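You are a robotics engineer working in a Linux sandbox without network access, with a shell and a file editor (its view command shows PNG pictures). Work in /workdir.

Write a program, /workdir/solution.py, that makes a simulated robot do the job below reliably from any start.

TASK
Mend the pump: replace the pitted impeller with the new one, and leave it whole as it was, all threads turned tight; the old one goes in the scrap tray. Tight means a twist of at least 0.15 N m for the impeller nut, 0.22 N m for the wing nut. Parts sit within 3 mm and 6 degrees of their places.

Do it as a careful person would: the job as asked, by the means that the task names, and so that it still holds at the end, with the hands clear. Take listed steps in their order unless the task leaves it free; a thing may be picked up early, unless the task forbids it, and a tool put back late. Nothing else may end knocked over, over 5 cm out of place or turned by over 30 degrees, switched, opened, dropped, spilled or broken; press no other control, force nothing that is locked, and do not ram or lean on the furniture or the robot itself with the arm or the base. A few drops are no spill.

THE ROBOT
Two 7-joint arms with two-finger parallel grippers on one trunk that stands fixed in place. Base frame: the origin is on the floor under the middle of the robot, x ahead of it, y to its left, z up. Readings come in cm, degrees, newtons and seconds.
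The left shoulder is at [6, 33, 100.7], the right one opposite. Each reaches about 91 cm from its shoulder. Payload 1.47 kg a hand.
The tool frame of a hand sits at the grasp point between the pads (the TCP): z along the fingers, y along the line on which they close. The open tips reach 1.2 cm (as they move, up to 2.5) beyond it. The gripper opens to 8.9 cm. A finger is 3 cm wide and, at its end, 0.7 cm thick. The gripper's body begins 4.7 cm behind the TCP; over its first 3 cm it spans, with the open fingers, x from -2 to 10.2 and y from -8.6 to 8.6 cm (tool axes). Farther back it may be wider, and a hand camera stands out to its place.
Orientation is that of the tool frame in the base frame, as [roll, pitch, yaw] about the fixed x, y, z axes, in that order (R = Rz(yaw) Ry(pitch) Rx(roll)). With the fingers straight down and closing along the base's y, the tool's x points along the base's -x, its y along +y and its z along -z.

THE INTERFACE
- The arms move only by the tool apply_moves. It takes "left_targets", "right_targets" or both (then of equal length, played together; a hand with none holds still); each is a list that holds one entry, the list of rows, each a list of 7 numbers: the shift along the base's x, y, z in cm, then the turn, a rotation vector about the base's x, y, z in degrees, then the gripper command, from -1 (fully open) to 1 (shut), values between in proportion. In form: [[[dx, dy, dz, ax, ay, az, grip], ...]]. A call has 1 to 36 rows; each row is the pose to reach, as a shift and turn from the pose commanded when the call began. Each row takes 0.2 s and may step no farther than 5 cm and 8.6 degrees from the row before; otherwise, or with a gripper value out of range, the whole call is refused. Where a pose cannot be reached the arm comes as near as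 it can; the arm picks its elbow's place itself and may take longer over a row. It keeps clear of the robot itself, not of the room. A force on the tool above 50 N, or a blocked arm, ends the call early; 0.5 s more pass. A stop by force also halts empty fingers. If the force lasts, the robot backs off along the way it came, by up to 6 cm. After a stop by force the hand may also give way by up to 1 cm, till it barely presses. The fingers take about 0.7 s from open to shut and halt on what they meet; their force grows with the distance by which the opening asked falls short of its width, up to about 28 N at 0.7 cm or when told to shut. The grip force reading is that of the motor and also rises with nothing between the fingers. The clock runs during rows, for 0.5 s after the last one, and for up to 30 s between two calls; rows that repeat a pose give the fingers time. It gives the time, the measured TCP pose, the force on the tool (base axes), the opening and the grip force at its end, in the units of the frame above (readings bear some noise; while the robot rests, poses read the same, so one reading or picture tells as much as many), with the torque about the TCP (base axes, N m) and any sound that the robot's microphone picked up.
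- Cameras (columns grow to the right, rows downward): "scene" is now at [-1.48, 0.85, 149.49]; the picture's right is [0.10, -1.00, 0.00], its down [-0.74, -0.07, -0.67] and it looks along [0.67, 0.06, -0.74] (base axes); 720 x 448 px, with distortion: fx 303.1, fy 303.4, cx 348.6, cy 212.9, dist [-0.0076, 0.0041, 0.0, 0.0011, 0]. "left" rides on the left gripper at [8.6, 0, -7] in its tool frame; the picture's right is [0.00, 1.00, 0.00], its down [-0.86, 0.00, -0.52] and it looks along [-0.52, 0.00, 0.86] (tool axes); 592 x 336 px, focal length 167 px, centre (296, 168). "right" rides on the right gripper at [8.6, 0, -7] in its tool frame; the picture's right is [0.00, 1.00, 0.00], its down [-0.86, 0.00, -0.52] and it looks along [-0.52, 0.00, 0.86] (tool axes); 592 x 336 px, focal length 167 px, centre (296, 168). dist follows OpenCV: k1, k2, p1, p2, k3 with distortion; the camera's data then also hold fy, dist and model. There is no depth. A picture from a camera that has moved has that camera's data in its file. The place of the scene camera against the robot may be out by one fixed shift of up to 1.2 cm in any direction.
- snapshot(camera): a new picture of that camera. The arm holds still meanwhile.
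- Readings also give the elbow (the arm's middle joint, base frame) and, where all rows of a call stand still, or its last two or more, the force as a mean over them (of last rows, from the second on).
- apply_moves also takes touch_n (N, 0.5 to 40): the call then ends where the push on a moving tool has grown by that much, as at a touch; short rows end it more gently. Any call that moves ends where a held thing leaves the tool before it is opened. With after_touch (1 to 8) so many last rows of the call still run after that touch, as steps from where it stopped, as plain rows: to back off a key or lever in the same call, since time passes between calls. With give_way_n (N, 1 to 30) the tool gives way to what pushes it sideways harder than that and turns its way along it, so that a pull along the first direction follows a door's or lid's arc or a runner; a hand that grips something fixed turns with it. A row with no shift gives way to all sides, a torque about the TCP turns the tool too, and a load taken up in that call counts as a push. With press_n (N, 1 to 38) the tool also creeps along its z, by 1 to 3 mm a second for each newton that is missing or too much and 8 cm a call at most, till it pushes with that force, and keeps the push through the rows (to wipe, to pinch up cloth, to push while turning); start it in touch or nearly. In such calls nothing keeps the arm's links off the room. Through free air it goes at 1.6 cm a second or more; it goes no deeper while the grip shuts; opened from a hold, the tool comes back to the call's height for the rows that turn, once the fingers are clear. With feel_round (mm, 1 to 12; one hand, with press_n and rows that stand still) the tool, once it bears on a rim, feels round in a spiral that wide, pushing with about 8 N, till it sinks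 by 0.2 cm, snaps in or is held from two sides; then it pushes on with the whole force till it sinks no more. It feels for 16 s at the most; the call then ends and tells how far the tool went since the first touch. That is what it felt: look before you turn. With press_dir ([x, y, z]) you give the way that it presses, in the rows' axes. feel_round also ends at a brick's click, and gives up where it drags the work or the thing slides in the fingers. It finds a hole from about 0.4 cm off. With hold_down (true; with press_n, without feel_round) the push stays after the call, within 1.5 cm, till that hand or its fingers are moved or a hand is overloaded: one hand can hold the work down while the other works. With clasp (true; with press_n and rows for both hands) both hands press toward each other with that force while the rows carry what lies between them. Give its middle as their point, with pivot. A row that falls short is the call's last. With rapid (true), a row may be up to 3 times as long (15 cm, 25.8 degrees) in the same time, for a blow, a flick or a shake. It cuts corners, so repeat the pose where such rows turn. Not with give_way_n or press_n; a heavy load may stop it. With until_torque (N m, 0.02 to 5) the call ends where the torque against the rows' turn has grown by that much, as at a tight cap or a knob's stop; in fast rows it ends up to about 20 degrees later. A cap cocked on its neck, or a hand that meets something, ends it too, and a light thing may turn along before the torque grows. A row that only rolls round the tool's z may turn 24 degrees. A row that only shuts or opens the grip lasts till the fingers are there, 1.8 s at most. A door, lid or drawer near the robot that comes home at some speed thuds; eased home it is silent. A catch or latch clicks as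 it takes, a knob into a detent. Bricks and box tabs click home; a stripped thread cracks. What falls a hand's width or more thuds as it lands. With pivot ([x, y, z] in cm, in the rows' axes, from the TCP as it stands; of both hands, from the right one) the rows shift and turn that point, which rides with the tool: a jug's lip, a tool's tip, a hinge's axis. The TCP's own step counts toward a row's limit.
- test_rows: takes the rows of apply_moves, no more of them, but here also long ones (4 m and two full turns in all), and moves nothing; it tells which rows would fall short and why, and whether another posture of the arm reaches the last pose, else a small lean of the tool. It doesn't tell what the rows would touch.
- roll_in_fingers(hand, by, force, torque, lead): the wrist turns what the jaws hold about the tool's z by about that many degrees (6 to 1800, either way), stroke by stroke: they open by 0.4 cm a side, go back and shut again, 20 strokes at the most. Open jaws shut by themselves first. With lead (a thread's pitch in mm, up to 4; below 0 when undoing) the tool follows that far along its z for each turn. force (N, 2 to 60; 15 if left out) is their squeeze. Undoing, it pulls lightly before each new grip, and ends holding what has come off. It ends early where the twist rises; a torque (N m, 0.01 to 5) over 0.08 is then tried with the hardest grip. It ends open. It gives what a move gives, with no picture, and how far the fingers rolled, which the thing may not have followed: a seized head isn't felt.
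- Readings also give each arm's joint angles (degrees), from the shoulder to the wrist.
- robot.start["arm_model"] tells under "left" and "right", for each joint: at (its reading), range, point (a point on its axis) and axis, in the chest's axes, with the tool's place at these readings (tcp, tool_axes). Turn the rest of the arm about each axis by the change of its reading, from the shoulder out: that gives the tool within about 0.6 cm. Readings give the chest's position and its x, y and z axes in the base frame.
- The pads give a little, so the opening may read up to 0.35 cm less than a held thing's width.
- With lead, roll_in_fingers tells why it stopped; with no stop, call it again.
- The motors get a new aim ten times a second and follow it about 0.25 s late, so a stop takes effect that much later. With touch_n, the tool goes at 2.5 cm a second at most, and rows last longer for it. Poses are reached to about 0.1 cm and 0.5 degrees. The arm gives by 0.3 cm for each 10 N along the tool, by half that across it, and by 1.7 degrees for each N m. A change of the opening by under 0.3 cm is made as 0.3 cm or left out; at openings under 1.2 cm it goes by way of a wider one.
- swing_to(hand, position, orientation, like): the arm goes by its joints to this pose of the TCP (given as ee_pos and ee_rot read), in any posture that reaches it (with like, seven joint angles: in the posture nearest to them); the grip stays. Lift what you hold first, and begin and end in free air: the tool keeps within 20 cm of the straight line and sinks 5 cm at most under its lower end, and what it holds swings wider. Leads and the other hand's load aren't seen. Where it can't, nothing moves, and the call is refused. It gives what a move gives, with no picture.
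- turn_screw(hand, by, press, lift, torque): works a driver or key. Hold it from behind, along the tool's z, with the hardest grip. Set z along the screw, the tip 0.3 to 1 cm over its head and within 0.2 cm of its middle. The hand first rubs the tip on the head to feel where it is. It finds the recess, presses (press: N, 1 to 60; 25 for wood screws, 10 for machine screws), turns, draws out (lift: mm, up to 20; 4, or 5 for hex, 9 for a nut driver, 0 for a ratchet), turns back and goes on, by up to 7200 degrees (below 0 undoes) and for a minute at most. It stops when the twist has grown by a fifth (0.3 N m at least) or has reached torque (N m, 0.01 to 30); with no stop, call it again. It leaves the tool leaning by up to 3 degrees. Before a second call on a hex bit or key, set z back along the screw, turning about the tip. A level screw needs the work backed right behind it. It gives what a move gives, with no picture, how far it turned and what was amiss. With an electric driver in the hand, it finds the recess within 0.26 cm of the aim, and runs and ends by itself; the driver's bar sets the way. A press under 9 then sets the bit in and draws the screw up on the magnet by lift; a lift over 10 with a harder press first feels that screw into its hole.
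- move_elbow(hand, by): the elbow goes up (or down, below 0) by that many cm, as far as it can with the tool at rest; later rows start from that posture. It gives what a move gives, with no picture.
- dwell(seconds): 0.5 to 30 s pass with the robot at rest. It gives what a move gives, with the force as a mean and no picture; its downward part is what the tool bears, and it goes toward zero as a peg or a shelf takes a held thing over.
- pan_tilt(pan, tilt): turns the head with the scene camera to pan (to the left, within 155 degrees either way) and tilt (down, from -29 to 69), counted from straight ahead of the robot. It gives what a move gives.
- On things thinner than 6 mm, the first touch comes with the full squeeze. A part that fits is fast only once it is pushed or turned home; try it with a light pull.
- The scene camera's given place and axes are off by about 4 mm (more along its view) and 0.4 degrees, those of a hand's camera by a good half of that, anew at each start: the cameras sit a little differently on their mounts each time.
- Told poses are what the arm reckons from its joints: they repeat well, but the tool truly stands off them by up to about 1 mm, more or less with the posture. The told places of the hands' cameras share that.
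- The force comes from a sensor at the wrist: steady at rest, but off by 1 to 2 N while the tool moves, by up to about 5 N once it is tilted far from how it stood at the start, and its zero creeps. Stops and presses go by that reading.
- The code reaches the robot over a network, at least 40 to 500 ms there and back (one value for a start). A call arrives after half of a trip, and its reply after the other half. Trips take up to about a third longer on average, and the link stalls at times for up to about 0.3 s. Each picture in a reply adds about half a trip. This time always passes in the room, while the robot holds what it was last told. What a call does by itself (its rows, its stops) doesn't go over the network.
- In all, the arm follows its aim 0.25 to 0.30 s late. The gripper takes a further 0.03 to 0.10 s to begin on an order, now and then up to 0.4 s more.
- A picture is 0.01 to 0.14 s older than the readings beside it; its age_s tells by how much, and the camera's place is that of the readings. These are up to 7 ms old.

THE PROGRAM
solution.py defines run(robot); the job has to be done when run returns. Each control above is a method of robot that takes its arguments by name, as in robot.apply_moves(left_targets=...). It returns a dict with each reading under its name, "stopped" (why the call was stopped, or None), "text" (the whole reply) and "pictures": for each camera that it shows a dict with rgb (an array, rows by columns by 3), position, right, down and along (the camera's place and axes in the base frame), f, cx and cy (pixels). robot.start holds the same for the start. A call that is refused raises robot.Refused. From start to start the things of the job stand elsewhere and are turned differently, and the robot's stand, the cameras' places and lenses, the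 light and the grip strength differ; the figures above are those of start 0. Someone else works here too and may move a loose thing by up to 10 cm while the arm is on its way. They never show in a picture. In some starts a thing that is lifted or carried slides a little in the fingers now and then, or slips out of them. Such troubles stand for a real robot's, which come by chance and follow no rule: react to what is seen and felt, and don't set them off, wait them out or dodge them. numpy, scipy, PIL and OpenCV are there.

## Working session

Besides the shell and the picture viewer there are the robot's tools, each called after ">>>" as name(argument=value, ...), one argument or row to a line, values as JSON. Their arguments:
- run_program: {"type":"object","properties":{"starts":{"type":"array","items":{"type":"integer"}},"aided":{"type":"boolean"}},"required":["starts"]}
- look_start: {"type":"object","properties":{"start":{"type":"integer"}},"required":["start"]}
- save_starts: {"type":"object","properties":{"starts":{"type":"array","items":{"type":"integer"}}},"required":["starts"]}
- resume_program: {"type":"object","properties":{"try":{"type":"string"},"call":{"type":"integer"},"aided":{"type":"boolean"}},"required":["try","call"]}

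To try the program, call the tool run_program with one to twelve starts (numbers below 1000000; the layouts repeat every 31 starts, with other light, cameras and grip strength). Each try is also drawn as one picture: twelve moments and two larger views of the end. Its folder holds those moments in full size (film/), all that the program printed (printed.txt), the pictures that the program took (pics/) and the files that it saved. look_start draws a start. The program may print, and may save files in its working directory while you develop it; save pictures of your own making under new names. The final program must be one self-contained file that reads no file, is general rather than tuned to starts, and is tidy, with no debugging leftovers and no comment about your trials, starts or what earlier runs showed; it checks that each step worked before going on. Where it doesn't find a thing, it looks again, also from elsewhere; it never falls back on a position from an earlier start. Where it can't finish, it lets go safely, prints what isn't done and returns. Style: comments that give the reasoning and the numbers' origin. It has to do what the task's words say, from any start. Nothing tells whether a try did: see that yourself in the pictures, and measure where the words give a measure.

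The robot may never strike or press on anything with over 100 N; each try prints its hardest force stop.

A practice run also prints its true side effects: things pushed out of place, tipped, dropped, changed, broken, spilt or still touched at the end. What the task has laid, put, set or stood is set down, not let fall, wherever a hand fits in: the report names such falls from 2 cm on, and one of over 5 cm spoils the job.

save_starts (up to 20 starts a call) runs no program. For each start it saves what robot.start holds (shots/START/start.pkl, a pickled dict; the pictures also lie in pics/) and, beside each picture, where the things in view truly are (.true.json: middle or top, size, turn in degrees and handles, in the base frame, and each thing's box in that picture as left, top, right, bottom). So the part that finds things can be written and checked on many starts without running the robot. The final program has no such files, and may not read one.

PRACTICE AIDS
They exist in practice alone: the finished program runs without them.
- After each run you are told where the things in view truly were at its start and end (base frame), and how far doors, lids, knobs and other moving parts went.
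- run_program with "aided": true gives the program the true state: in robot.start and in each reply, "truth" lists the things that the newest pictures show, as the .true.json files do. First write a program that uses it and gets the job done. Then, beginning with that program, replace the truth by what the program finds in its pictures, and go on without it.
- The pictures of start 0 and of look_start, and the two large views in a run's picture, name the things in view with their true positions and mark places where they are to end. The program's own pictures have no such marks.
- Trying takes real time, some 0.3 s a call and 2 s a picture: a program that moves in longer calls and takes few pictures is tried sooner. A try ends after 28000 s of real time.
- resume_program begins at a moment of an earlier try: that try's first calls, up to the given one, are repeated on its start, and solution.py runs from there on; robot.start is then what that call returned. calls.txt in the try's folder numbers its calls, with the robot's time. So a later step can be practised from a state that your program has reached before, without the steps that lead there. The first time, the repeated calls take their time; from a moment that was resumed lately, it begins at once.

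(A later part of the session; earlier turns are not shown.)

```bash
cd /workdir; sed -n 420,860p solution.py
```

```text
            inside = -np.log(rgb.sum(2) + 0.1)
        visible = visible & (sample(view.clear, pixels[:, None] + [[-1.5], [1.5]] * normals[:, None]).min(1) > 0.9)
        # The colour says which edge is the part's; the steepest slope says just where it lies.
        drop = np.clip(inside[:, :-8] - inside[:, 8:], 0, 1)
        merit = slope * drop * np.exp(-0.5 * (steps[4:-4] / reach) ** 2)
        rows, k = np.arange(len(points)), merit.argmax(1)
        window = np.exp(-0.5 * (steps[4:-4] - steps[4:-4][k, None]) ** 2 / 1.2 ** 2) * slope ** 2
        shift = window @ steps[4:-4] / (window.sum(1) + 1e-9)
        weights = ramp(drop[rows, k], 0.2, 0.6) * ramp(slope[rows, k], 0.03, 0.12)
        found.append([part[visible] for part in (points, normals, pixels + shift[:, None] * normals, weights)])
    return [np.concatenate(parts) for parts in zip(*found)]


def fit(views, shape, pose, freedom, mount=None):
    """Fit a part's pose to the edges in one or more views. Gives pose, share of fitting edges, mount.

    freedom: how far x, y, z and yaw may be off. With mount, the camera's mount is fitted too; it
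    is told to about 0.25 cm and 0.25 degrees.
    """
    start = np.append(pose, np.zeros(6) if mount is None else mount)
    prior = np.append(pose, np.zeros(6))
    spread = np.append(freedom, np.full(6, 0.0 if mount is None else 0.25))
    free = spread > 0
    state = start.copy()

    def misses(values, edges):
        state[free] = values
        result = []
        for view, (points, normals, pixels, _) in zip(views, edges):
            if mount is not None:
                view.remount(state[4:])
            result.append(np.sum((view.project(placed(points, state[:4])) - pixels) * normals, axis=1))
        return np.concatenate(result)

    def costs(values, edges, weights, scale):
        miss = misses(values, edges)
        # Neighbouring edge points err alike, so each counts for little against the prior.
        return np.append(0.5 * weights * miss / np.sqrt(1 + abs(miss) / scale),
                         (values - prior[free]) / spread[free])

    for reach in (5, 3.5, 2.5, 2):
        edges = [find_edges(view, shape, state[:4], reach) for view in views]
        weights = np.concatenate([edge[3] for edge in edges])
        if weights.sum() < 8:
            return np.array(pose, float), 0.0, mount
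        values = least_squares(costs, state[free], args=(edges, weights, reach / 8), max_nfev=12).x
        miss = misses(values, edges)
    return state[:4], float(np.mean((abs(miss) < 1) & (weights > 0.3))), state[4:]


def vane_yaw(views, pose):
    """The yaw of an impeller (it repeats every 60 degrees) and how well its vanes show, up to 6.

    Each vane's top is lighter than the flank that faces the camera. The vanes lie a little
    behind the corners of the six-sided bore, and are swept back.
    """
    top = np.linspace([0.51, 1.5, 0.93], [0.72, 3.2, 0.93], 12)
    yaws = pose[3] + np.arange(-30, 30, 0.5)
    scores = np.zeros(len(yaws))
    for view in views:
        light = np.log(view.rgb[..., :2].sum(2) + 0.1)
        for i, yaw in enumerate(yaws):
            for vane in range(6):
                turned = np.append(pose[:3], yaw + 60 * vane)
                facing = np.sign((view.place - placed(top[6], turned))[:2] @ heading(turned[3]))
                pixels = view.project(placed([top, top + [0.17 * facing, 0, -0.48]], turned))
                upper, lower = sample(light, pixels)
                scores[i] += np.tanh(4 * np.mean((upper - lower) * sample(view.clear, pixels).min(0)))
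    peak = yaws[scores.argmax()]
    offsets = wrap(yaws - peak, 60)
    weights = np.maximum(scores - 0.6 * scores.max(), 1e-9) * (abs(offsets) < 6)
    return peak + weights @ offsets / weights.sum(), scores.max() / len(views)


class BenchMap:
    """The bench from above, as the head's camera shows it. An earlier map fills in what an arm hides."""

    MIDDLE, HALF, STEP = np.array([60.0, 0.0]), 65.0, 0.5

    def __init__(self, view, z, earlier=None):
        self.view, self.z = view, z
        offsets = np.arange(-self.HALF, self.HALF + 0.1, self.STEP)
        self.places = np.stack(np.meshgrid(offsets, offsets, indexing="ij"), -1) + self.MIDDLE
        # The bench's front face is of the same wood as its top, but much darker.
        bare = self.layer("wood") & (view.from_above(view.light, self.MIDDLE, z, self.HALF, self.STEP) > 0.68)
        count, labels, stats, _ = cv2.connectedComponentsWithStats(np.uint8(bare))
        self.bare = labels == 1 + np.argmax(stats[1:, cv2.CC_STAT_AREA]) if count > 1 else bare
        if earlier is not None:
            self.bare |= (earlier.bare > 0) & ~self.layer("red") & ~self.layer("brass")
        # Specks of a cell or two are stains.
        self.bare = cv2.morphologyEx(np.uint8(self.bare), cv2.MORPH_CLOSE, np.ones((3, 3), np.uint8))
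        top = np.zeros_like(self.bare)
        if self.bare.any():
            fill(top, np.argwhere(self.bare)[:, ::-1])
        self._spaces = np.stack([self.STEP * cv2.distanceTransform(zone, cv2.DIST_L2, 5) for zone in (self.bare, top)])

    def layer(self, colour):
        return self.view.from_above(self.view.colour(colour), self.MIDDLE, self.z, self.HALF, self.STEP) > 0.5

    def space(self, places):
        """For each of these places, how far the bare bench extends round it and how far off the edge is."""
        cells = np.int32(np.round((places - self.MIDDLE + self.HALF) / self.STEP))
        return self._spaces[:, cells[:, 0], cells[:, 1]]

    def pumps(self):
        """Places that may be the pump, the likeliest first.

        It is green on a blue plate and has bench round it, which the leaflet's drawings have not.
        """
        green, blue = self.layer("green"), self.layer("blue")
        painted = cv2.morphologyEx(np.uint8(green | blue), cv2.MORPH_CLOSE, np.ones((5, 5), np.uint8))
        count, labels = cv2.connectedComponents(painted)
        found = []
        for label in range(1, count):
            blob = labels == label
            rim = (cv2.dilate(np.uint8(blob), np.ones((9, 9), np.uint8)) > 0) & ~blob
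            score = min((blob & green).sum(), (blob & blue).sum()) * self.bare[rim].mean() * self.STEP ** 2
            if score > 2:
                found.append((score, self.places[blob].mean(0)))
        return [place for _, place in sorted(found, key=lambda entry: -entry[0])]

    def leaflet(self, pump):
        """Points on the leaflet: a white card that stands behind the pump and leans back by 20 degrees."""
        x, y = np.moveaxis(self.places - pump[:2], -1, 0)
        # The pump's own top, as grey as the card, shows up to 16 cm behind its foot.
        white = self.layer("steel") & (x > 8) & (abs(y) < 32) & ((x > 17) | (abs(y) > 11))
        white = cv2.morphologyEx(np.uint8(white), cv2.MORPH_OPEN, np.ones((3, 3), np.uint8))
        columns = np.flatnonzero(white.any(0))[::3]
        feet = self.places[white.argmax(0)[columns], columns]
        return np.array([[x + 0.36 * up, y, self.z + up] for x, y in feet for up in range(0, 24, 2)]).reshape(-1, 3)


# ----------------------------------------------------------------------------------------------
# Moving
# ----------------------------------------------------------------------------------------------

FULL_OPENING = 8.87
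# The hand camera's told place and its right, down and along, in the tool frame.
CAMERA_PLACE = np.array([8.56, 0, -7.05])
CAMERA_AXES = np.array([[0, 1, 0], [-0.856, 0, -0.517], [-0.517, 0, 0.856]])


class Trouble(Exception):
    """A step did not work out; it may on another try."""


def tool_rotation(yaw, tilt=0.0):
    """Fingers down. At yaw 0 the camera is on the robot's side; a tilt swings the fingers toward it."""
    return Rotation.from_euler("yz", [180 + tilt, yaw], degrees=True)


def grip_for(opening):
    return 1 - 2 * min(opening / FULL_OPENING, 1)


def clearance(tcp, rotation, opening, points):
    """The least distance from these points to the hand's fingers, knuckles, body and wrist; below 0 inside."""
    pad, tip = opening / 2, finger_reach(opening)
    lows = np.array([[-1.6, -pad - 1.6, -5], [-2, -pad - 4.5, -5], [-2, -8.6, -8], [-4.5, -8.6, -30]])
    highs = np.array([[1.6, pad + 1.6, tip], [2, pad + 4.5, tip - 3.6], [10.2, 8.6, -4.7], [11.5, 8.6, -7.7]])
    local = rotation.inv().apply(points - tcp)[:, None]
    beyond = np.maximum(lows - local, local - highs)
    return float((np.linalg.norm(np.maximum(beyond, 0), axis=2) + np.minimum(beyond.max(2), 0)).min())


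class Hand:
    """One arm with its gripper and camera."""

    def __init__(self, robot, side):
        self.robot, self.side, self.reading = robot, side, robot.start
        self.sign = 1 if side == "left" else -1
        self.shoulder = np.add(robot.start["chest position"], robot.start["arm_model"][side]["point"][0])
        # The camera's told place is steadier than the TCP's reading and stands a little off it.
        self.offsets = []
        # Rows count from the commanded pose, so that is kept track of.
        self.aim, self.aim_rotation, self.grip = self.position, self.rotation, -1.0
        self.mount = np.zeros(6)
        self.zero = 0.0
        self.pump = None  # the pump's pose as this arm measures it; each arm errs in its own way
        self.part = None  # what it carries
        self.hold = None  # that part's foot in the tool frame, and its yaw against the hand's
        self.resting = False

    def read(self, name):
        return np.array(self.reading[f"{self.side}_{name}"], float)

    @property
    def position(self):
        return self.read("ee_pos") + (np.mean(self.offsets, axis=0) if self.offsets else 0)

    @property
    def rotation(self):
        return Rotation.from_euler("xyz", self.read("ee_rot"), degrees=True)

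    @property
    def opening(self):
        return float(self.read("grip_width"))

    @property
    def pull(self):
        """How hard something holds the tool down. The sensor's zero creeps, so it is taken anew at each look."""
        return float(self.zero - self.read("force")[2])

    def bearing(self, place):
        return float(np.degrees(np.arctan2(place[1] - self.shoulder[1], place[0] - self.shoulder[0])))

    @property
    def yaw(self):
        """The commanded yaw, unwrapped. The wrist's stops lie 5 and 355 degrees past the bearing."""
        across = self.aim_rotation.apply([0, 1, 0])
        rough = self.bearing(self.aim) + 180 + self.sign * self.read("joint angles")[6]
        return rough + wrap(np.degrees(np.arctan2(-across[0], across[1])) - rough)

    @property
    def tilt(self):
        return float(np.degrees(np.arcsin(self.aim_rotation.apply([1, 0, 0])[2])))

    def yaws(self, place, yaw, period, spare=20):
        """The yaws that the wrist can take at that place, whole periods from the given one."""
        least = self.bearing(place) + spare
        return np.arange(least + (yaw - least) % period, least + 360 - 2 * spare, period)

    def shortfall(self, tcp, rotation):
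        """By how much that pose is out of reach, measured on the level.

        From the arm's model: the wrist's middle lies 24.7 cm behind the TCP and 7.6 cm toward the
        shoulder, and with the elbow still a little bent it gets 64.4 cm from the shoulder.
        """
        wrist = tcp - 24.7 * rotation.apply(UP) - self.shoulder
        return float(np.hypot(wrist[0], wrist[1]) - 7.6 - np.sqrt(max(64.4 ** 2 - wrist[2] ** 2, 0)))

    def play(self, rows, **stops):
        """Run the rows and say why they stopped, if they did."""
        rows = np.array(rows, float)
        self.resting = False
        self.reading = self.robot.apply_moves(**{f"{self.side}_targets": [rows.tolist()]}, **stops)
        stopped, text = self.reading["stopped"] or "", self.reading["text"]
        self.grip = rows[-1, 6]
        fell_short = "out of reach" in text and np.linalg.norm(self.aim + rows[-1, :3] - self.position) > 0.5
        if "lies on the row's line" in text:
            way = rows[-1, :3] / max(np.linalg.norm(rows[-1, :3]), 1e-9)
            self.aim = self.aim + way * ((self.position - self.aim) @ way)
        elif stopped or "out of reach" in text or "press_n" in stops:
            self.aim, self.aim_rotation = self.position, self.rotation
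        else:
            self.aim = self.aim + rows[-1, :3]
            self.aim_rotation = Rotation.from_rotvec(rows[-1, 3:6], degrees=True) * self.aim_rotation
        if self.part and ("left the tool" in stopped or self.opening < 0.25):
            # Once the fingers have shut it shows whether they still have it, if only by a wing.
            part, self.part = self.part, None
            part.pose = self.carried_pose()
            self.play([[0, 0, 0, 0, 0, 0, 1]] * 3)
            self.part = part if self.opening > 0.25 else None
            raise Trouble("it has shifted in the fingers" if self.part else "it slipped out of the fingers")
        if stopped and not stops:
            raise Trouble(f"the arm {stopped}")
        if fell_short and not stopped:
            raise Trouble("the arm fell short")
        return stopped

    def swing(self, place, yaw, tilt=0.0):
        """Go by the joints, to the posture with the elbow up and the whole arm in one upright plane."""
        rotation, bearing = tool_rotation(yaw, tilt), self.bearing(place)
        like = [-self.sign * bearing, 35, 0, 80, 0, 70, self.sign * (yaw - bearing - 180)]
        place = np.array(place, float)
        place[:2] -= max(0, self.shortfall(place, rotation)) * heading(bearing)
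        self.resting = False
        self.reading = self.robot.swing_to(hand=self.side, position=place.tolist(), like=like,
                                           orientation=rotation.as_euler("xyz", degrees=True).tolist())
        self.aim, self.aim_rotation = self.position, self.rotation
        if self.reading["stopped"]:
            raise Trouble(f"the arm {self.reading['stopped']}")
        self.aim_rotation = rotation

    @property
    def wound(self):
        """Rolling the wrist makes the elbow wander sideways, which in the end takes a joint to its stop."""
        return abs(self.read("joint angles")[2]) > 60

    def glide(self, place=None, yaw=None, tilt=None):
        """Go through free air in a straight line, easing in and out. What is out of reach is drawn in."""
        start = np.array([*self.aim, self.yaw, self.tilt])
        goal = np.array([*(self.aim if place is None else place), self.yaw if yaw is None else yaw,
                         self.tilt if tilt is None else tilt])
        askew = (tool_rotation(*start[3:]).inv() * self.aim_rotation).as_rotvec(degrees=True)
        way = goal - start
        # Easing makes the longest step 1.57 times the mean, which has to stay under 5 cm and 8.6 degrees.
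        steps = max(np.linalg.norm(way[:3]) / 2.6, (np.linalg.norm(way[3:]) + np.linalg.norm(askew)) / 5.2, 1)
        calls = int(np.ceil(steps / 32))
        count = int(np.ceil(steps / calls))
        for call in range(calls):
            rows = []
            for share in (call + (1 - np.cos(np.pi * np.arange(1, count + 1) / count)) / 2) / calls:
                state = start + share * way
                rotation = tool_rotation(*state[3:]) * Rotation.from_rotvec((1 - share) * askew, degrees=True)
                tcp = state[:3]
                tcp[:2] -= max(0, self.shortfall(tcp, rotation)) * heading(self.bearing(tcp))
                rows.append([*(tcp - self.aim), *(rotation * self.aim_rotation.inv()).as_rotvec(degrees=True),
                             self.grip])
            self.play(rows)

    def feel_to(self, z, force, step=0.25):
        """Go straight up or down to the height z. True if something stopped it with that force."""
        while abs(z - self.aim[2]) > 0.02:
            way = np.clip(z - self.aim[2], -36 * step, 36 * step)
            count = min(36, int(np.ceil(abs(way) / step)))
            if self.play([[0, 0, way * i / count, 0, 0, 0, self.grip] for i in range(1, count + 1)], touch_n=force):
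                return True
            if abs(way) < 36 * step:
                break
        return False

    def roll(self, angle, rise=0.0, step=22.5):
        """Rows that roll the tool about the upright while it rises."""
        count = max(1, int(np.ceil(abs(angle) / step)))
        return [[0, 0, rise * i / count, 0, 0, angle * i / count, self.grip] for i in range(1, count + 1)]

    def feel_round(self):
        """Bear on a rim and circle until the held part sinks over what it has to go on."""
        self.play([[0, 0, 0, 0, 0, 0, self.grip]] * 3, press_n=8, feel_round=4)

    def open(self, opening):
        self.part = None
        if self.grip != grip_for(opening):
            self.play([[0, 0, 0, 0, 0, 0, grip_for(opening)]])

    def close(self, part):
        self.play([[0, 0, 0, 0, 0, 0, 1]])
        self.check_grip(part)

    def check_grip(self, part):
        if abs(self.opening - part.width) > 0.25:
            raise Trouble(f"the fingers closed to {self.opening:.1f} cm, not to its {part.width:.1f}")

    def carry(self, part, pose):
        """Note that the part is held, and how. The fingers centre it on the line along which they close."""
        self.part = part
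        self.hold = np.append(self.aim_rotation.inv().apply(pose[:3] - self.aim) * [1, 0, 1], pose[3] - self.yaw)

    def carried_pose(self):
        return np.append(self.aim + self.aim_rotation.apply(self.hold[:3]), self.yaw + self.hold[3])

    def look(self):
        """A picture from the hand's camera. The hand has to be free, since its place is taken from it."""
        picture = self.robot.snapshot(camera=self.side)["pictures"][self.side]
        rotation = Rotation.from_matrix(
            np.array([picture["right"], picture["down"], picture["along"]]).T @ CAMERA_AXES)
        self.aim = picture["position"] - rotation.apply(CAMERA_PLACE)
        self.offsets.append(self.aim - self.read("ee_pos"))
        self.zero = self.read("force")[2]
        return View(picture, self.mount, (self.aim, rotation, self.opening))


# ----------------------------------------------------------------------------------------------
# The job
# ----------------------------------------------------------------------------------------------

# A workbench's usual height. It only serves to aim the first look; the true one is felt.
USUAL_BENCH = 74.0
# With the TCP this high over the bench, the fingers and what they hold pass over the pump.
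TRAVEL = 15.5
# Leaning the fingers outward adds about 0.4 cm of reach for each degree.
TILTS = (0, 5, 10, 15, 20, 25)
# In a steep tilt the wrist passes its dead point, which works only with the whole arm in one plane.
# Past the steepest, the gripper's body would meet the bench before the fingertips.
STEEP, STEEPEST = 30, 68
# The arm gives by this much under about 6 N: a pull that tells a free nut from one that is held.
PULL = 0.35
TRIES = 6


class Job:
    def __init__(self, robot):
        self.robot = robot
        self.hands = [Hand(robot, "left"), Hand(robot, "right")]
        self.hand = self.hands[0]  # the one at work
        # Seats and threads are measured on the pump. A wing nut is taken by its body, with the wings
        # between the fingers; the cover by its boss; an impeller by its hub, over the vanes.
        self.wing_nuts = [Part(name, WING_NUT, (x, 0, 0.9, 0), width=1.6, opening=4.6, bite=0.3,
                               grip_yaw=0, thread=0.81, tight=0.22)
                          for name, x in (("first wing nut", -STUD_SPAN), ("second wing nut", STUD_SPAN))]
        self.cover = Part("cover", COVER, (0, 0, 0, 0), width=4.22, opening=5.5, bite=1.66, grip_yaw=90)
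        self.nut = Part("impeller nut", NUT, (0, 0, 1, 0), width=2.2, opening=3.4, bite=0.3, thread=0.65, tight=0.15)
        self.old = Part("pitted impeller", OLD_IMPELLER, (0, 0, -1.6, 0), width=2.2, opening=3.8, bite=1.24)
        self.new = Part("new impeller", NEW_IMPELLER, (0, 0, -1.6, 0), width=2.2, opening=3.8, bite=1.24)
        self.parts = [*self.wing_nuts, self.cover, self.nut, self.old, self.new]
        # Each part can come to rest in only a few ways: upright, on its side, on the edges of two of
        # its steps (57 degrees for the nut), on its head, or propped up on something.
        for nut in self.wing_nuts:
            nut.may_lie(WING_NUT, 1, 3, (0, 0))
            nut.may_lie(WING_NUT, 1.5, 5.2, (90, 97))
        self.cover.may_lie(COVER, 2.4, 6.2, (0, 0), *[(spin, tilt) for spin in (0, 45, 90, 135) for tilt in (9, 18)])
        self.nut.may_lie(NUT, 1, 3.6, (0, 0))
        self.nut.may_lie(WHOLE_NUT, 1.4, 3.6, (0, 57), (0, 90))
        self.nut.may_lie(NUT_FOOT, 0.6, 3.6, (0, 180))
        for impeller in self.old, self.new:
            impeller.may_lie(impeller.shape, 1.94, 4.2, (0, 0), (0, 14), (0, 28))
        self.bench = USUAL_BENCH
        self.pump = self.tray = self.map = None
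        self.leaflet = np.empty((0, 3))

    def run(self):
        steps = [("find the pump, the tray and the new impeller", self.survey, None),
                 *[("take off", self.take_off, part) for part in (*self.wing_nuts, self.cover)],
                 ("see how the impeller sits on its shaft", self.read_shaft, None),
                 ("take off", self.take_off, self.nut),
                 ("scrap", self.scrap, self.old),
                 ("fit", self.put_on, self.new),
                 ("screw on", self.screw_on, self.nut),
                 ("fit", self.put_on, self.cover),
                 *[("screw on", self.screw_on, nut) for nut in self.wing_nuts]]
        steps = [(f"{verb} the {part.name}" if part else verb, step, part) for verb, step, part in steps]
        while steps and self.insist(*steps[0]):
            steps.pop(0)
        if not self.insist("take the hands away", self.withdraw):
            steps.append(("take the hands away",))
        print("Not done: " + "; ".join(step[0] for step in steps) + "." if steps else "The pump is mended.")

    def insist(self, name, step, part=None):
        """Try a step until it has worked. After a trouble the part is set down and looked for anew."""
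        for attempt in range(TRIES):
            try:
                if attempt:
                    self.let_go()
                if attempt and part:
                    self.search(part)
                if part:
                    step(part)
                else:
                    step()
                return True
            except (Trouble, self.robot.Refused) as trouble:
                print(f"Trouble in the step '{name}': {trouble}.")
        return False

    def let_go(self):
        """Leave the working hand empty and high, with nothing let fall."""
        hand, part = self.hand, self.hand.part
        try:
            # What the fingers have closed on may be a stud or the shaft, which must not be pulled at.
            if part and not hand.feel_to(max(hand.aim[2], self.bench + TRAVEL), 8, step=0.45):
```

```bash
cd /workdir; sed -n 860,1220p solution.py
```

```text
            if part and not hand.feel_to(max(hand.aim[2], self.bench + TRAVEL), 8, step=0.45):
                self.park(hand, part)
        except (Trouble, self.robot.Refused):
            if hand.part:
                hand.feel_to(self.bench + 2, 5)
        hand.open(max(3.4, part.opening if part else hand.opening + 1.2 * (hand.grip == 1)))
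        self.rise(hand)

    def withdraw(self):
        self.let_go()
        for hand in self.hands:
            self.rest(hand)

    # Getting about ----------------------------------------------------------------------------

    def rise(self, hand):
        if hand.aim[2] < self.bench + TRAVEL - 0.3:
            hand.glide([*hand.aim[:2], self.bench + TRAVEL])
        if hand.tilt > STEEP:
            hand.glide(tilt=0)

    def rest(self, hand):
        """In front of its shoulder the hand is out of the other's way and out of the head's view."""
        if not hand.resting:
            self.rise(hand)
            place = hand.shoulder + [34, 5 * hand.sign, 2]
            hand.glide(place, hand.bearing(place) + np.clip(hand.yaw - hand.bearing(hand.aim), 30, 330), 0)
            hand.resting = True

    def travel(self, hand, place, yaw=None, tilt=0, height=TRAVEL):
        """Go over a place. Without a yaw the wrist stays as it is, unless it is near its stop."""
        for other in self.hands:
            if other is not hand:
                self.rest(other)
        self.hand = hand
        self.rise(hand)
        if yaw is None:
            yaw = hand.bearing(place) + np.clip(hand.yaw - hand.bearing(hand.aim), 40, 320)
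        # A swing may sag by 5 cm.
        high = [place[0], place[1], self.bench + TRAVEL + 5]
        if tilt > STEEP:
            hand.glide(high, yaw, 0)
            hand.swing(high, yaw)
        elif not hand.part and (hand.resting or hand.wound):
            hand.glide([*hand.aim[:2], max(hand.aim[2], high[2])])
            hand.swing(high, yaw, tilt)
        hand.glide([place[0], place[1], self.bench + height], yaw, tilt)

    def nearest(self, place, hands=None):
        return min(hands or self.hands, key=lambda hand: distance(hand.shoulder, place))

    def seat(self, part, hand=None):
        """The part's pose on the pump, for fine work as that hand has measured it."""
        pump = hand.pump if hand else self.pump
        return np.append(placed(part.seat[:3], pump), pump[3] + part.seat[3])

    def fitters(self, part):
        """The hands that can work upright over the part's seat, the nearest first."""
        seat = self.seat(part)
        hands = sorted((hand for hand in self.hands if hand.pump is not None),
                       key=lambda hand: distance(hand.shoulder, seat))
        over = np.append(seat[:2], self.bench + TRAVEL)
        return hands[:1] + [hand for hand in hands[1:] if hand.shortfall(over, tool_rotation(0)) <= 0]

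    def on_pump(self, part):
        return distance(part.pose, self.seat(part)) < 1 and part.pose[2] > self.bench + 3

    def in_tray(self, place):
        offset = Rotation.from_euler("z", -self.tray[3], degrees=True).apply([*(place[:2] - self.tray[:2]), 0])
        return abs(offset[0]) < 7 and abs(offset[1]) < 5.5

    def floor(self, place):
        return self.bench + TRAY_FLOOR * self.in_tray(place)

    def others(self, part):
        return [other for other in self.parts if other is not part.upright and other.pose is not None]

    def obstacles(self, part):
        return np.vstack([placed(PUMP_BODY, self.pump), placed(TRAY_RIM, self.tray), self.leaflet,
                          *[placed(np.vstack(other.shape.solids), other.pose) for other in self.others(part)]])

    def stance(self, hand, part, foot, tilts=(0,), least=0.4, held=False):
        """The best TCP, yaw and tilt for taking the part there, or leaving it if held. None if there is none.

        It has to be within reach and keep the hand at least that far from everything else. Room
        counts up to 3 cm; a tilt, a long turn and a wrist near its stop count against it.
        """
        points = self.obstacles(part)
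        if foot[2] > self.bench + 3:
            # For a part that lies on the pump, only what stands out over its top counts.
            points = points[points[:, 2] > self.pump[2] + 1]
        if held or part.grip_yaw is None:
            yaws = hand.yaws(foot, hand.yaw, 15)
        elif part.tilt:
            # Where the wrist can't quite take the yaw, the closing fingers turn the part the rest of the way.
            yaws = [hand.bearing(foot) + np.clip((foot[3] + part.grip_yaw - hand.bearing(foot)) % 360, 20, 340)]
        else:
            yaws = hand.yaws(foot, foot[3] + part.grip_yaw, 180)
        found = []
        for tilt in tilts:
            for yaw in [hand.bearing(foot) + 180] if tilt > STEEP else yaws:
                rotation = tool_rotation(yaw, tilt)
                tcp = foot[:3] - rotation.apply(hand.hold[:3]) if held else part.grasp_point(foot, rotation)
                wrist = abs(yaw - hand.bearing(foot) - 180)
                if hand.shortfall(tcp + 4 * UP, rotation) > 0 or (tilt > 1 and wrist > 70):
                    continue
                gap = min(clearance(tcp + up * UP, rotation, part.opening, points) for up in (0, 3, 6))
                if gap >= least:
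                    turn = abs(yaw - hand.yaw) / (30 if held else 400)
                    merit = min(gap, 3) - abs(tilt) / 10 - turn - max(0, wrist - 130) / 40
                    found.append((merit, tcp, yaw, tilt))
        return max(found, key=lambda entry: entry[0])[1:] if found else None

    # Finding things ---------------------------------------------------------------------------

    def overview(self):
        return View(self.robot.snapshot(camera="scene")["pictures"]["scene"])

    def overviews(self):
        """Pictures from the head with the arms aside: as it stands, then turned this way and that."""
        for hand in self.hands:
            self.rest(hand)
        yield self.overview()
        for pan in (-25, 25, 0):
            self.robot.pan_tilt(pan=pan, tilt=48)
            yield self.overview()

    def survey(self):
        for view in self.overviews():
            bench = BenchMap(view, self.bench)
            if self.pump is None and not any(self.measure_pump(place) for place in bench.pumps()[:2]):
                continue
            middle = np.array([*self.pump[:2], self.bench, 0])
            self.map = BenchMap(view, self.bench)
            self.leaflet = self.map.leaflet(middle)
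            score, pose = match([view], TRAY, middle, 50)
            if score > 0.4:
                self.tray = pose
                score, pose = match([view], NEW_IMPELLER, middle, 50)
                if score > 0.4:
                    self.new.pose = pose
                else:
                    self.search(self.new)
                return
        raise Trouble("the pump or the tray is not to be seen")

    def measure_pump(self, place):
        """Find the pump's cover near that place, feel its height and measure it with each arm that is needed."""
        hand = self.nearest(place)
        self.travel(hand, place, height=24)
        view = hand.look()
        _, pose = max((match([view], COVER, np.array([*place, self.bench + PUMP_HEIGHT + up, 90]), 8)
                       for up in (-6, -3, 0, 3, 6)), key=lambda found: found[0])
        pose, quality, _ = fit([view], COVER, pose, [1, 1, 2, 8])
        if quality < 0.4:
            return False
        self.bench = pose[2] - PUMP_HEIGHT
        views = self.look_round(hand, pose)
        pose, _, _ = fit(views, COVER, pose, [1, 1, 1, 5], hand.mount)
        # A camera can't tell its own height on the hand from the pump's, so the fingertips feel for the boss.
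        hand.open(3.0)
        level = pose[2] + BOSS_TOP + finger_reach(3.0)
        hand.glide([*pose[:2], level + 1.5])
        if not hand.feel_to(level - 1.2, 3):
            raise Trouble("the fingers did not meet the cover")
        pose[2] = hand.aim[2] - finger_reach(hand.opening) - BOSS_TOP
        self.bench = pose[2] - PUMP_HEIGHT
        self.calibrate(hand, views, pose, 0.0)
        for nut in self.wing_nuts:
            other = self.nearest(placed(nut.seat[:3], pose))
            if other.pump is None:
                self.calibrate(other, self.look_round(other, pose), hand.pump, 0.05)
        self.pump = hand.pump
        for part in (*self.wing_nuts, self.cover, self.nut, self.old):
            part.pose = self.seat(part)
        return True

    def look_round(self, hand, place, opening=FULL_OPENING, height=TRAVEL + 0.5):
        """Views from four sides. A camera's error turns with the wrist, what it sees does not."""
        hand.open(opening)
        views = []
        for turn in sorted((45, 135, 225, 315), reverse=bool(hand.yaw - hand.bearing(hand.aim) > 180)):
            self.travel(hand, place, hand.bearing(place) + turn, height=max(height, TRAVEL))
            if height < TRAVEL:
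                hand.glide([*place[:2], self.bench + height])
            views.append(hand.look())
        return views

    def calibrate(self, hand, views, pose, height_error):
        pose, quality, mount = fit(views, COVER, pose, [0.5, 0.5, height_error, 3], hand.mount)
        if quality < 0.5:
            raise Trouble("the views of the cover do not agree")
        hand.pump, hand.mount = pose, mount

    def read_shaft(self):
        """The shaft's six sides are hidden, but the old impeller's vanes tell how they lie."""
        hand = self.fitters(self.old)[0]
        seat = self.seat(self.old, hand)
        views = []
        for turn in sorted((70, 160), key=lambda turn: abs(hand.bearing(seat) + turn - hand.yaw)):
            self.travel(hand, seat, hand.bearing(seat) + turn)
            views.append(hand.look())
        yaw, score = vane_yaw(views, seat)
        if score < 1.2:
            raise Trouble("its vanes are not to be made out")
        self.old.seat[3] = self.new.seat[3] = yaw - hand.pump[3]

    def lookalikes(self, part):
        return [(other.shape.solids, other.pose) for other in self.others(part)
                if other.shape.colour == part.shape.colour]

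    def bench_view(self, view, part):
        """The view of the bench alone, without the pump and the other parts of that colour."""
        return view.of_bench().without([(PUMP_SOLIDS, self.pump), *self.lookalikes(part)])

    def sight(self, view, part, near, radius):
        """The part's pose if the view shows it standing on the bench within radius of near, else None."""
        view = self.bench_view(view, part)
        if radius > 2:
            # Its outline changes with the place in the picture, so it is matched again where it seems to be.
            _, near = match([view], part.shape, near, radius)
        score, pose = match([view], part.shape, near, 1.5)
        if score < 0.3:
            return None
        pose[2] = self.floor(pose)
        pose, quality, _ = fit([view], part.shape, pose, [0.5, 0.5, 0, 8 * bool(part.shape.period)])
        return pose if quality > (0.55 if radius > 2 else 0.4) else None

    def sight_on_pump(self, hand, view, part):
        """The part's pose if the view shows it on its seat or higher up on its stud or shaft, else None."""
        found = [(0.35, None)]
        for up in np.arange(0, max(part.thread, STUD_TOP - part.seat[2] - 0.4) + 0.2, 0.4):
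            near = np.append(self.seat(part, hand)[:3] + up * UP, part.pose[3])
            score, pose = match([view], part.shape, near, 0.1)
            if score > 0.2:
                pose[:2] = near[:2]
                for _ in range(2):
                    pose, quality, _ = fit([view], part.shape, pose, [0.03, 0.03, 0.4, 8 * bool(part.shape.period)])
                # A fit from far off that has strayed to this height has not settled.
                if abs(pose[2] - near[2]) < 0.45:
                    found.append((quality, pose))
        return max(found, key=lambda entry: entry[0])[1]

    def resight(self, hand, part, radius):
        """See the part again. Gives how far it is from where it was thought to be."""
        view = hand.look()
        pose = self.sight(view, part, part.pose, 1.5)
        if pose is None:
            pose = self.sight(view, part, part.pose, radius)
        if pose is None:
            raise Trouble("it is not where it was")
        moved, part.pose = distance(pose, part.pose), pose
        return moved

    def search(self, part):
        """Find a part again. If it has fallen over or lies on something, stand it on the bench."""
        for _ in range(6):
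            found = self.find(part)
            part.pose = found.pose
            misplaced = part.pose[2] > self.bench + 0.7 or (self.in_tray(part.pose) and part is not self.old)
            if found is part or not (found.tilt or misplaced):
                return
            self.rescue(found)
        raise Trouble("it does not come to stand")

    def find(self, part):
        """Gives the part itself if it is on its stud or shaft, else the posture in which it lies."""
        for hand, place in self.haunts(part):
            if part.pose is not None and hand.pump is not None and distance(place, self.seat(part)) < 2:
                self.travel(hand, place)
                hand.open(FULL_OPENING)
                pose = self.sight_on_pump(hand, hand.look(), part)
                if pose is not None:
                    part.pose = pose
                    return part
            found = self.examine(hand, part, place, 13)
            if found and (part is self.nut or distance(found.pose, place) > 4):
                found = self.examine(self.nearest(found.pose), part, found.pose, 2)
            if found:
                return found
        raise Trouble("it is not to be found")

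    def haunts(self, part):
        """Where to look: under the hand, on the pump, where the head sees the part's like, then all over."""
        if not self.hand.resting:
            yield self.hand, self.hand.aim
        yield self.fitters(part)[0], self.seat(part)
        view, avoid = self.bench_view(next(self.overviews()), part), []
        for _ in range(3):
            _, pose = match([view], part.shape, np.array([*self.pump[:2], self.bench, 0]), 40, avoid)
            avoid.append((pose, 8))
            yield self.nearest(pose), pose
        for y in (-48, -32, -16, 0, 16, 32, 48):
            for x in (-10, 4) if y % 32 else (4, -10):
                place = self.pump[:2] + [x, y]
                yield self.nearest(place), place

    def examine(self, hand, part, place, radius):
        """The posture in which views from all round show the part within radius of a place, or None."""
        # Which end of the impeller nut is its collar shows only from close by.
        low = np.append(place[:2], self.bench + 8)
        close = radius < 3 and part is self.nut and all(
            clearance(low, tool_rotation(yaw), 4, self.obstacles(part)) > 0.5 for yaw in range(0, 360, 20))
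        views = self.look_round(hand, place, 4, 8) if close else self.look_round(hand, place)
        if distance(place, self.tray) < 20:
            score, pose = match(views, TRAY, self.tray, 3)
            if score > 0.4:
                self.tray, _, _ = fit(views, TRAY, pose, [0.5, 0.5, 0, 5])
        found = self.sight_postures(hand, [self.bench_view(view, part) for view in views],
                                    part, np.append(place[:2], self.bench), radius)
        if distance(place, self.pump) < radius + 9:
            # It may lie in the housing, on the rim or the cover, or on something higher still.
            views = [view.without(self.lookalikes(part)) for view in views]
            for up in (-1, 0.5, 2):
                found += self.sight_postures(hand, views, part, np.append(place[:2], self.pump[2] + up), radius)
        # A clean sight of the right posture has a merit of 1.5 to 2, a chance likeness one under 0.9.
        return max([(0.9, None), *found], key=lambda entry: entry[0])[1]

    def sight_postures(self, hand, views, part, place, radius):
        """Each posture of the part that the views show on the place's level, with its merit."""
        found, on_bench = [], place[2] == self.bench
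        last_yaw = 0 if part.pose is None else part.pose[3]
        for posture in part.postures:
            shape = posture.shape
            # A lying part looks much the same end for end, so each quarter turn is tried by itself.
            quarters, turn = (4, 90) if shape.period == 360 else (1, None)
            for quarter in range(quarters):
                score, pose = match(views, shape, np.append(place, last_yaw + 90 * quarter), radius, turn=turn)
                if score > 0.3:
                    if on_bench:
                        pose[2] = self.floor(pose)
                    freedom = [0.5, 0.5, 0.05 if on_bench else 0.5, 15 * bool(shape.period)]
                    lying = copy.copy(posture)
                    lying.pose, quality, _ = fit(views, shape, pose, freedom, hand.mount)
                    found.append((score + quality + 0.3 * hole_darkness(views, shape, lying.pose), lying))
        return found

    # Taking and leaving loose parts -----------------------------------------------------------

    def pick_up(self, hand, part, tilts=(0,)):
        """Take a loose part. Someone may move it meanwhile, so it is seen again at each stage of the way."""
        for _ in range(4):
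            stance = self.stance(hand, part, part.pose, tilts)
            if stance is None:
                break
            tcp, yaw, tilt = stance
            self.travel(hand, tcp, yaw, tilt)
            hand.open(part.opening)
            if self.resight(hand, part, 13) > 1.5:
                continue
            # Down to where the tips are still over every part, then by feel, then a last small correction.
            self.line_up(hand, part, 4.5)
            if self.resight(hand, part, 13) > 0.8:
                continue
            level = self.line_up(hand, part, 4.5)
            if hand.feel_to(level, 6, step=0.45) or self.resight(hand, part, 3) > 0.5:
                continue
            self.line_up(hand, part, 0)
            hand.close(part)
            hand.carry(part, part.pose)
            return self.rise(hand)
```

```bash
cd /workdir; sed -n 1220,1560p solution.py
```

```text
            return self.rise(hand)
        raise Trouble("the hand finds no way to it")

    def line_up(self, hand, part, up):
        """Go to that height over the part's grasp. Gives the TCP's height for the grasp itself."""
        yaw = part.hand_yaw(hand.yaw)
        tcp = part.grasp_point(part.pose, tool_rotation(yaw, hand.tilt))
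        hand.glide(tcp + up * UP, yaw)
        return tcp[2]

    def fetch(self, part, hands):
        """Get a loose part into one of these hands, held upright. If none gets at it, it is brought nearer."""
        if not any(self.stance(hand, part, part.pose, TILTS) for hand in self.hands):
            hemmed_in = copy.copy(part.postures[0])
            hemmed_in.pose = part.pose
            self.rescue(hemmed_in)
            self.search(part)
        hand = next((hand for hand in hands if self.stance(hand, part, part.pose)), None)
        if hand is None:
            able = [hand for hand in self.hands if self.stance(hand, part, part.pose, TILTS)]
            helper, hand = self.nearest(part.pose, able), hands[0]
            self.pick_up(helper, part, TILTS)
            self.park(helper, part, hand)
        self.pick_up(hand, part)
        return hand

    def rescue(self, part):
        """Take a part in whatever posture it lies, and leave it in the open, turned toward upright."""
        offset = part.pose[:3] - self.pump[:3]
        if part.upright is self.nut and distance(part.pose, self.pump) < 3.6 and offset[2] < -0.3:
            # In the housing the fingers fit only astride a radius, between hub and wall and over the vanes.
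            angle = np.degrees(np.arctan2(offset[1], offset[0]))
            part.pose = np.array([*(self.pump[:2] + 2.15 * heading(angle)), self.pump[2] - 1.4, angle])
            part.opening, part.bite, part.grip_yaw, part.tilt = 2.9, 0.8, 0, 0
        # Where there is no room for the proper grip, any grip will do to get it into the open. The
        # hand's outline is generous, so a stance that seems too tight is still worth feeling for.
        anyhow = copy.copy(part)
        anyhow.grip_yaw, anyhow.tilt = None, 0
        anyhow.opening = max(part.opening, 5.2 * (part.upright in self.wing_nuts))
        hands = sorted(self.hands, key=lambda hand: distance(hand.shoulder, part.pose))
        for least, part, hand in itertools.product((0, -0.6, -1.5), (part, anyhow), hands):
            stance = self.stance(hand, part, part.pose, (-20, -10, 0, 10, 20), least)
            if stance:
                break
        else:
            raise Trouble("the hand finds no way to it")
        tcp, yaw, tilt = stance
        self.travel(hand, tcp, yaw, tilt, height=max(TRAVEL, tcp[2] - self.bench + 4.5))
        hand.open(part.opening)
        hand.feel_to(tcp[2], 5)
        hand.carry(part, part.pose)
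        hand.play([[0, 0, 0, 0, 0, 0, 1]])
        if hand.feel_to(hand.aim[2] + 4, 15, step=0.45):
            hand.part = None
            raise Trouble("it sticks")
        if part.tilt > 45:
            # Tilting the hand brings the foot down, at the fingers' edge. The part rocks the rest of the way.
            tilt, hand.hold[0] = min(tilt + part.tilt, STEEPEST), -1.5
        self.park(hand, part, tilt=tilt)

    def park(self, hand, part, taker=None, tilt=None):
        """Set the held part on the nearest bare spot of the bench from which the taker can get it."""
        self.rise(hand)
        view = self.overview()
        score, tray = match([view], TRAY, self.tray, 14)
        if score > 0.4 and distance(tray, self.tray) > 3:
            self.tray = tray
        bench = BenchMap(view, self.bench, self.map)
        places = bench.places[::3, ::3].reshape(-1, 2)
        room, inland = bench.space(places)
        # The head's picture is off by up to 2 cm, and may miss small parts or those behind the arm.
        for pose, radius in [(self.pump, 8.7), *[(point, 1) for point in placed(TRAY_RIM, self.tray)],
                             *[(other.pose, other.shape.radius + 2) for other in self.others(part)]]:
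            room = np.minimum(room, np.linalg.norm(places - pose[:2], axis=1) - radius)
        # A centimetre more room is worth a way that is 4 cm longer: up to 5, or to the hand's half width
        # for a part that may need any grip. From near the edge, what falls may end on the floor.
        margins = np.minimum(room - part.shape.radius, 5 if part is part.upright else 9)
        costs = (np.linalg.norm(places - hand.aim[:2], axis=1) - 4 * margins - 1.2 * np.minimum(inland, 16)
                 + 0.3 * np.linalg.norm(places - hand.shoulder[:2], axis=1))
        for i in sorted(np.flatnonzero(margins >= 1), key=costs.__getitem__):
            foot, least = np.array([*places[i], self.bench, 0]), min(0.6 * margins[i], 2)
            if (taker or hand).shortfall(foot[:3] + 8 * UP, tool_rotation(0)) > -2:
                continue
            stance = self.stance(hand, part, foot, (hand.tilt if tilt is None else tilt,), least, held=True)
            if stance:
                foot[3] = stance[1] + hand.hold[3]
                if part is not part.upright or self.stance(taker or hand, part, foot, least=least):
                    return self.set_down(hand, part, stance, self.bench)
        raise Trouble("there is no room to set it down")

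    def set_down(self, hand, part, stance, floor):
        tcp, yaw, tilt = stance
        self.travel(hand, tcp, yaw, tilt)
        hand.glide(tcp + 4.5 * UP)
        # The force reading wavers by 2 N on the move, so an early stop is tried again, harder. A part that
        # has slid in the fingers lands a little early; anything that could be in the way is higher than that.
        if all(hand.feel_to(tcp[2] - 0.6, force) and hand.aim[2] > tcp[2] + 1.4 for force in (2.5, 5)):
            raise Trouble("something is in the way")
        part.pose = hand.carried_pose()
        part.pose[2] = floor
        hand.open(part.opening)
        hand.glide(hand.aim + 5 * UP)
        if part is part.upright:
            self.resight(hand, part, 4)

    # Taking the pump apart --------------------------------------------------------------------

    def grasp_on_pump(self, hand, part, wrist):
        """Close on a part that is on its seat or thread, with the wrist as near as may be to that angle."""
        seat = self.seat(part, hand)
        self.travel(hand, seat, part.hand_yaw(hand.bearing(seat) + wrist))
        hand.open(part.opening)
        pose = self.sight_on_pump(hand, hand.look(), part)
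        if pose is None:
            raise Trouble("it is not on the pump")
        # Sight gives the height only roughly; a part that is about down is quite down.
        part.pose = np.array([*seat[:2], seat[2] if pose[2] < seat[2] + 0.3 else pose[2], pose[3]])
        level = self.line_up(hand, part, 3.5)
        if hand.feel_to(level, 6, step=0.45) and hand.aim[2] > level + 0.4:
            raise Trouble("the fingers met something on the way down")
        hand.close(part)

    def lift_off(self, hand, part):
        """Draw a part straight up until it is clear of the studs and the shaft."""
        if part.thread:
            self.grasp_on_pump(hand, part, 140 if part.grip_yaw is not None else 60)
            self.unscrew(hand, part)
        else:
            self.grasp_on_pump(hand, part, np.clip(hand.yaw - hand.bearing(hand.aim), 120, 240))
            hand.carry(part, part.pose)
            if hand.feel_to(hand.aim[2] + self.pump[2] + STUD_TOP + 0.5 - part.pose[2], 20, step=0.45):
                hand.part = None
                raise Trouble("it sticks")
        self.rise(hand)

    def regrip(self, hand, part, angle):
        """Let go of a nut, roll back by that angle and take it again where its thread has brought it."""
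        shift = part.grasp_point(part.pose, tool_rotation(0)) - hand.aim
        wide = grip_for(part.opening)
        hand.play([[0, 0, 0, 0, 0, 0, wide], [*shift, 0, 0, 0, wide],
                   *[[*shift, *row[3:6], wide] for row in hand.roll(angle)], [*shift, 0, 0, angle, 1]])
        hand.check_grip(part)

    def unscrew(self, hand, part):
        """Undo a nut stroke by stroke, pulling lightly in each: when nothing holds against that, it is free."""
        seat = self.seat(part, hand)
        sweep = 240 if part.grip_yaw is None else 180
        for _ in range(round(part.thread / LEAD / sweep) + 10):
            angle = min(sweep, hand.bearing(seat) + 300 - hand.yaw)
            hand.play(hand.roll(angle, angle * LEAD + PULL))
            part.pose[2] = min(part.pose[2] + angle * LEAD, seat[2] + part.thread)
            part.pose[3] += angle
            if hand.pull < 2:
                hand.carry(part, part.pose + [0, 0, PULL, 0])
                if not hand.feel_to(hand.aim[2] + 1.2, 4):
                    return
                hand.part = None
            self.regrip(hand, part, -sweep)
        raise Trouble("it does not come off its thread")

    def take_off(self, part):
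        if self.on_pump(part):
            hand = self.fitters(part)[0]
            self.lift_off(hand, part)
            self.park(hand, part)

    def tray_stance(self, hand, part):
        """How to set the held impeller in the tray: in its middle, or off it by what room there is."""
        for tilts in ((0,), TILTS if hand is self.nearest(self.tray) else TILTS[:3]):
            for share in (0, 0.5, 1):
                feet = placed(box((-2.6, 2.6), (-1.1, 1.1), (0,)) * share + TRAY_FLOOR * UP, self.tray)
                foot = min(feet, key=lambda foot: distance(foot, hand.shoulder))
                stance = self.stance(hand, part, foot, tilts, least=0.8, held=True)
                if stance:
                    return stance
        return None

    def scrap(self, part):
        if self.on_pump(part):
            hand = self.nearest(self.tray, self.fitters(part))
            self.lift_off(hand, part)
        elif self.in_tray(part.pose):
            return
        else:
            hand = self.fetch(part, [self.nearest(self.tray)])
        for _ in range(5):
            stance = self.tray_stance(hand, part)
            if stance is None and hand is not self.nearest(self.tray):
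                self.park(hand, part, self.nearest(self.tray))
                return self.scrap(part)
            if stance is None:
                raise Trouble("the tray is out of reach")
            # The tray is loose too: it has to be where it was when the hand has come over it.
            self.travel(hand, *stance)
            view = hand.look().without([(part.shape.solids, hand.carried_pose())])
            score, pose = match([view], TRAY, self.tray, 14)
            if score < 0.4:
                score, pose = match([self.overview()], TRAY, self.tray, 40)
            if score < 0.4:
                raise Trouble("the tray is not to be seen")
            moved, self.tray = distance(pose, self.tray), pose
            stance = self.tray_stance(hand, part)
            if moved < 2 and stance:
                self.set_down(hand, part, stance, self.bench + TRAY_FLOOR)
                if self.in_tray(part.pose):
                    return
                break
        raise Trouble("it is not in the tray")

    # Putting it together ----------------------------------------------------------------------

    def measure_hold(self, hand, part):
        """See how the part lies in the fingers now: it may have slid."""
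        view, pose = hand.look(), hand.carried_pose()
        seen, quality, _ = max((fit([view], part.shape, pose - [0, 0, slide, 0],
                                    [0.15, 0.05, 0.4, 5 * bool(part.shape.period)]) for slide in (0, 0.4, 0.8)),
                               key=lambda found: round(found[1], 1))
        if quality > 0.4:
            pose = seen
        elif not part.thread:
            raise Trouble("it sits askew in the fingers")
        if part is self.new:
            pose[3], _ = vane_yaw([view], pose)
        hand.carry(part, pose)

    def offer(self, hand, part, yaw):
        """Bring the held part just over its stud or shaft. Gives the TCP's height when it is seated."""
        seat = self.seat(part, hand)
        tcp = seat[:3] - tool_rotation(yaw).apply(hand.hold[:3])
        hand.glide([*tcp[:2], tcp[2] - seat[2] + hand.pump[2] + STUD_TOP + 0.8], yaw, 0)
        return tcp[2]

    def put_on(self, part):
        """Fit the cover over its studs or the impeller on its shaft."""
        if self.on_pump(part):
            hand = self.fitters(part)[0]
            self.lift_off(hand, part)
        else:
            hand = self.fetch(part, self.fitters(part))
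        seat = self.seat(part, hand)
        # The cover goes back the way round that it was; the impeller fits in six ways.
        yaws = hand.yaws(seat, seat[3] - hand.hold[3], 60 if part is self.new else 360, spare=15)
        if not len(yaws):
            yaws = hand.yaws(seat, seat[3] - hand.hold[3], 180)
        self.travel(hand, seat, min(yaws, key=lambda yaw: abs(yaw - hand.yaw) + abs(yaw - hand.bearing(seat) - 180)))
        for _ in range(3):
            self.measure_hold(hand, part)
            yaw = hand.yaw + wrap(seat[3] - hand.carried_pose()[3], 60)
            level = self.offer(hand, part, yaw)
            hand.feel_to(level - 0.3, 6)
            if hand.aim[2] > level + 0.3:
                hand.feel_round()
                hand.glide(tilt=0)
                hand.feel_to(level - 0.3, 6)
            if hand.aim[2] < level + 0.3:
                part.pose = seat
                return self.inspect(hand, part)
            hand.feel_to(self.bench + TRAVEL, 20, step=0.45)
        raise Trouble("it does not go down")

    def catch_thread(self, hand, part):
        """Set the held nut on its stud and turn it under a light push until a pull no longer lifts it."""
        seat = self.seat(part, hand)
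        yaw = hand.bearing(seat) + 300
        self.travel(hand, seat, yaw)
        for attempt in range(4):
            self.measure_hold(hand, part)
            level = self.offer(hand, part, yaw)
            if not hand.feel_to(level + part.thread - 0.6, 3, step=0.15):
                raise Trouble("it did not meet its stud")
            if attempt:
                hand.feel_round()
            hand.play(hand.roll(-240, -0.1 - 240 * LEAD))
            part.pose = np.array([*seat[:2], seat[2] + part.thread - 0.1 - 240 * LEAD, hand.carried_pose()[3]])
            low = hand.aim + 0.1 * UP
            hand.play(hand.roll(0, 0.1 + PULL))
            if hand.pull > 2 or hand.feel_to(low[2] + 1.8, 4):
                hand.part = None
                return hand.glide(low, tilt=0)
            hand.glide(yaw=yaw, tilt=0)
        raise Trouble("its thread does not catch")

    def tighten(self, hand, part):
        """Turn on in small steps, reading the twist at rest, up to 1.45 times that asked. Gives the most reached."""
        hand.open(part.opening)
        zero, most = hand.read("ft_torque")[2], 0.0
        self.regrip(hand, part, 180 * (hand.yaw - hand.bearing(hand.aim) < 140))
        for _ in range(24):
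            hand.play(hand.roll(-3, step=1.5))
            part.pose[3] -= 3
            most = max(most, hand.read("ft_torque")[2] - zero)
            if most >= 1.45 * part.tight:
                break
        return most

    def screw_on(self, part):
        if self.on_pump(part):
            hand = self.fitters(part)[0]
            self.grasp_on_pump(hand, part, 220)
        else:
            hand = self.fetch(part, self.fitters(part))
            self.catch_thread(hand, part)
        seat = self.seat(part, hand)
        sweep = 240 if part.grip_yaw is None else 180
        for _ in range(round(part.thread / LEAD / sweep) + 8):
            if hand.yaw - hand.bearing(seat) < 140:
                self.regrip(hand, part, min(sweep, hand.bearing(seat) + 320 - hand.yaw))
            yaw = hand.yaw
            angle = max(-sweep, hand.bearing(seat) + 60 - yaw)
            # Fast rows overrun a stop by up to 20 degrees, so the last two turns go slowly.
            step = 10 if part.pose[2] < seat[2] + 720 * LEAD else 22.5
            stopped = hand.play(hand.roll(angle, angle * LEAD, step), until_torque=0.08)
            part.pose[2] = max(seat[2], part.pose[2] + (hand.yaw - yaw) * LEAD)
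            part.pose[3] += hand.yaw - yaw
            if stopped and self.tighten(hand, part) >= part.tight + 0.02:
                # The fingers slip on the round nut at about 0.2 N m. Its knurl jerks them as they do,
                # and each such stroke takes it a degree further.
                for _ in range(6 * (part.grip_yaw is None)):
                    self.regrip(hand, part, hand.bearing(seat) + 300 - hand.yaw)
                    hand.play(hand.roll(-sweep, step=10))
                return self.inspect(hand, part)
        raise Trouble("it does not come tight")

    def inspect(self, hand, part):
        """Let go of a fitted part and see that it is down on its seat."""
        seat = self.seat(part, hand)
        hand.open(part.opening)
        hand.glide(hand.aim + 3.5 * UP)
        pose = self.sight_on_pump(hand, hand.look(), part)
        if pose is None or abs(pose[2] - seat[2]) > 0.4:
            raise Trouble("it is not down on its seat")
        part.pose = pose


def run(robot):
    Job(robot).run()
```

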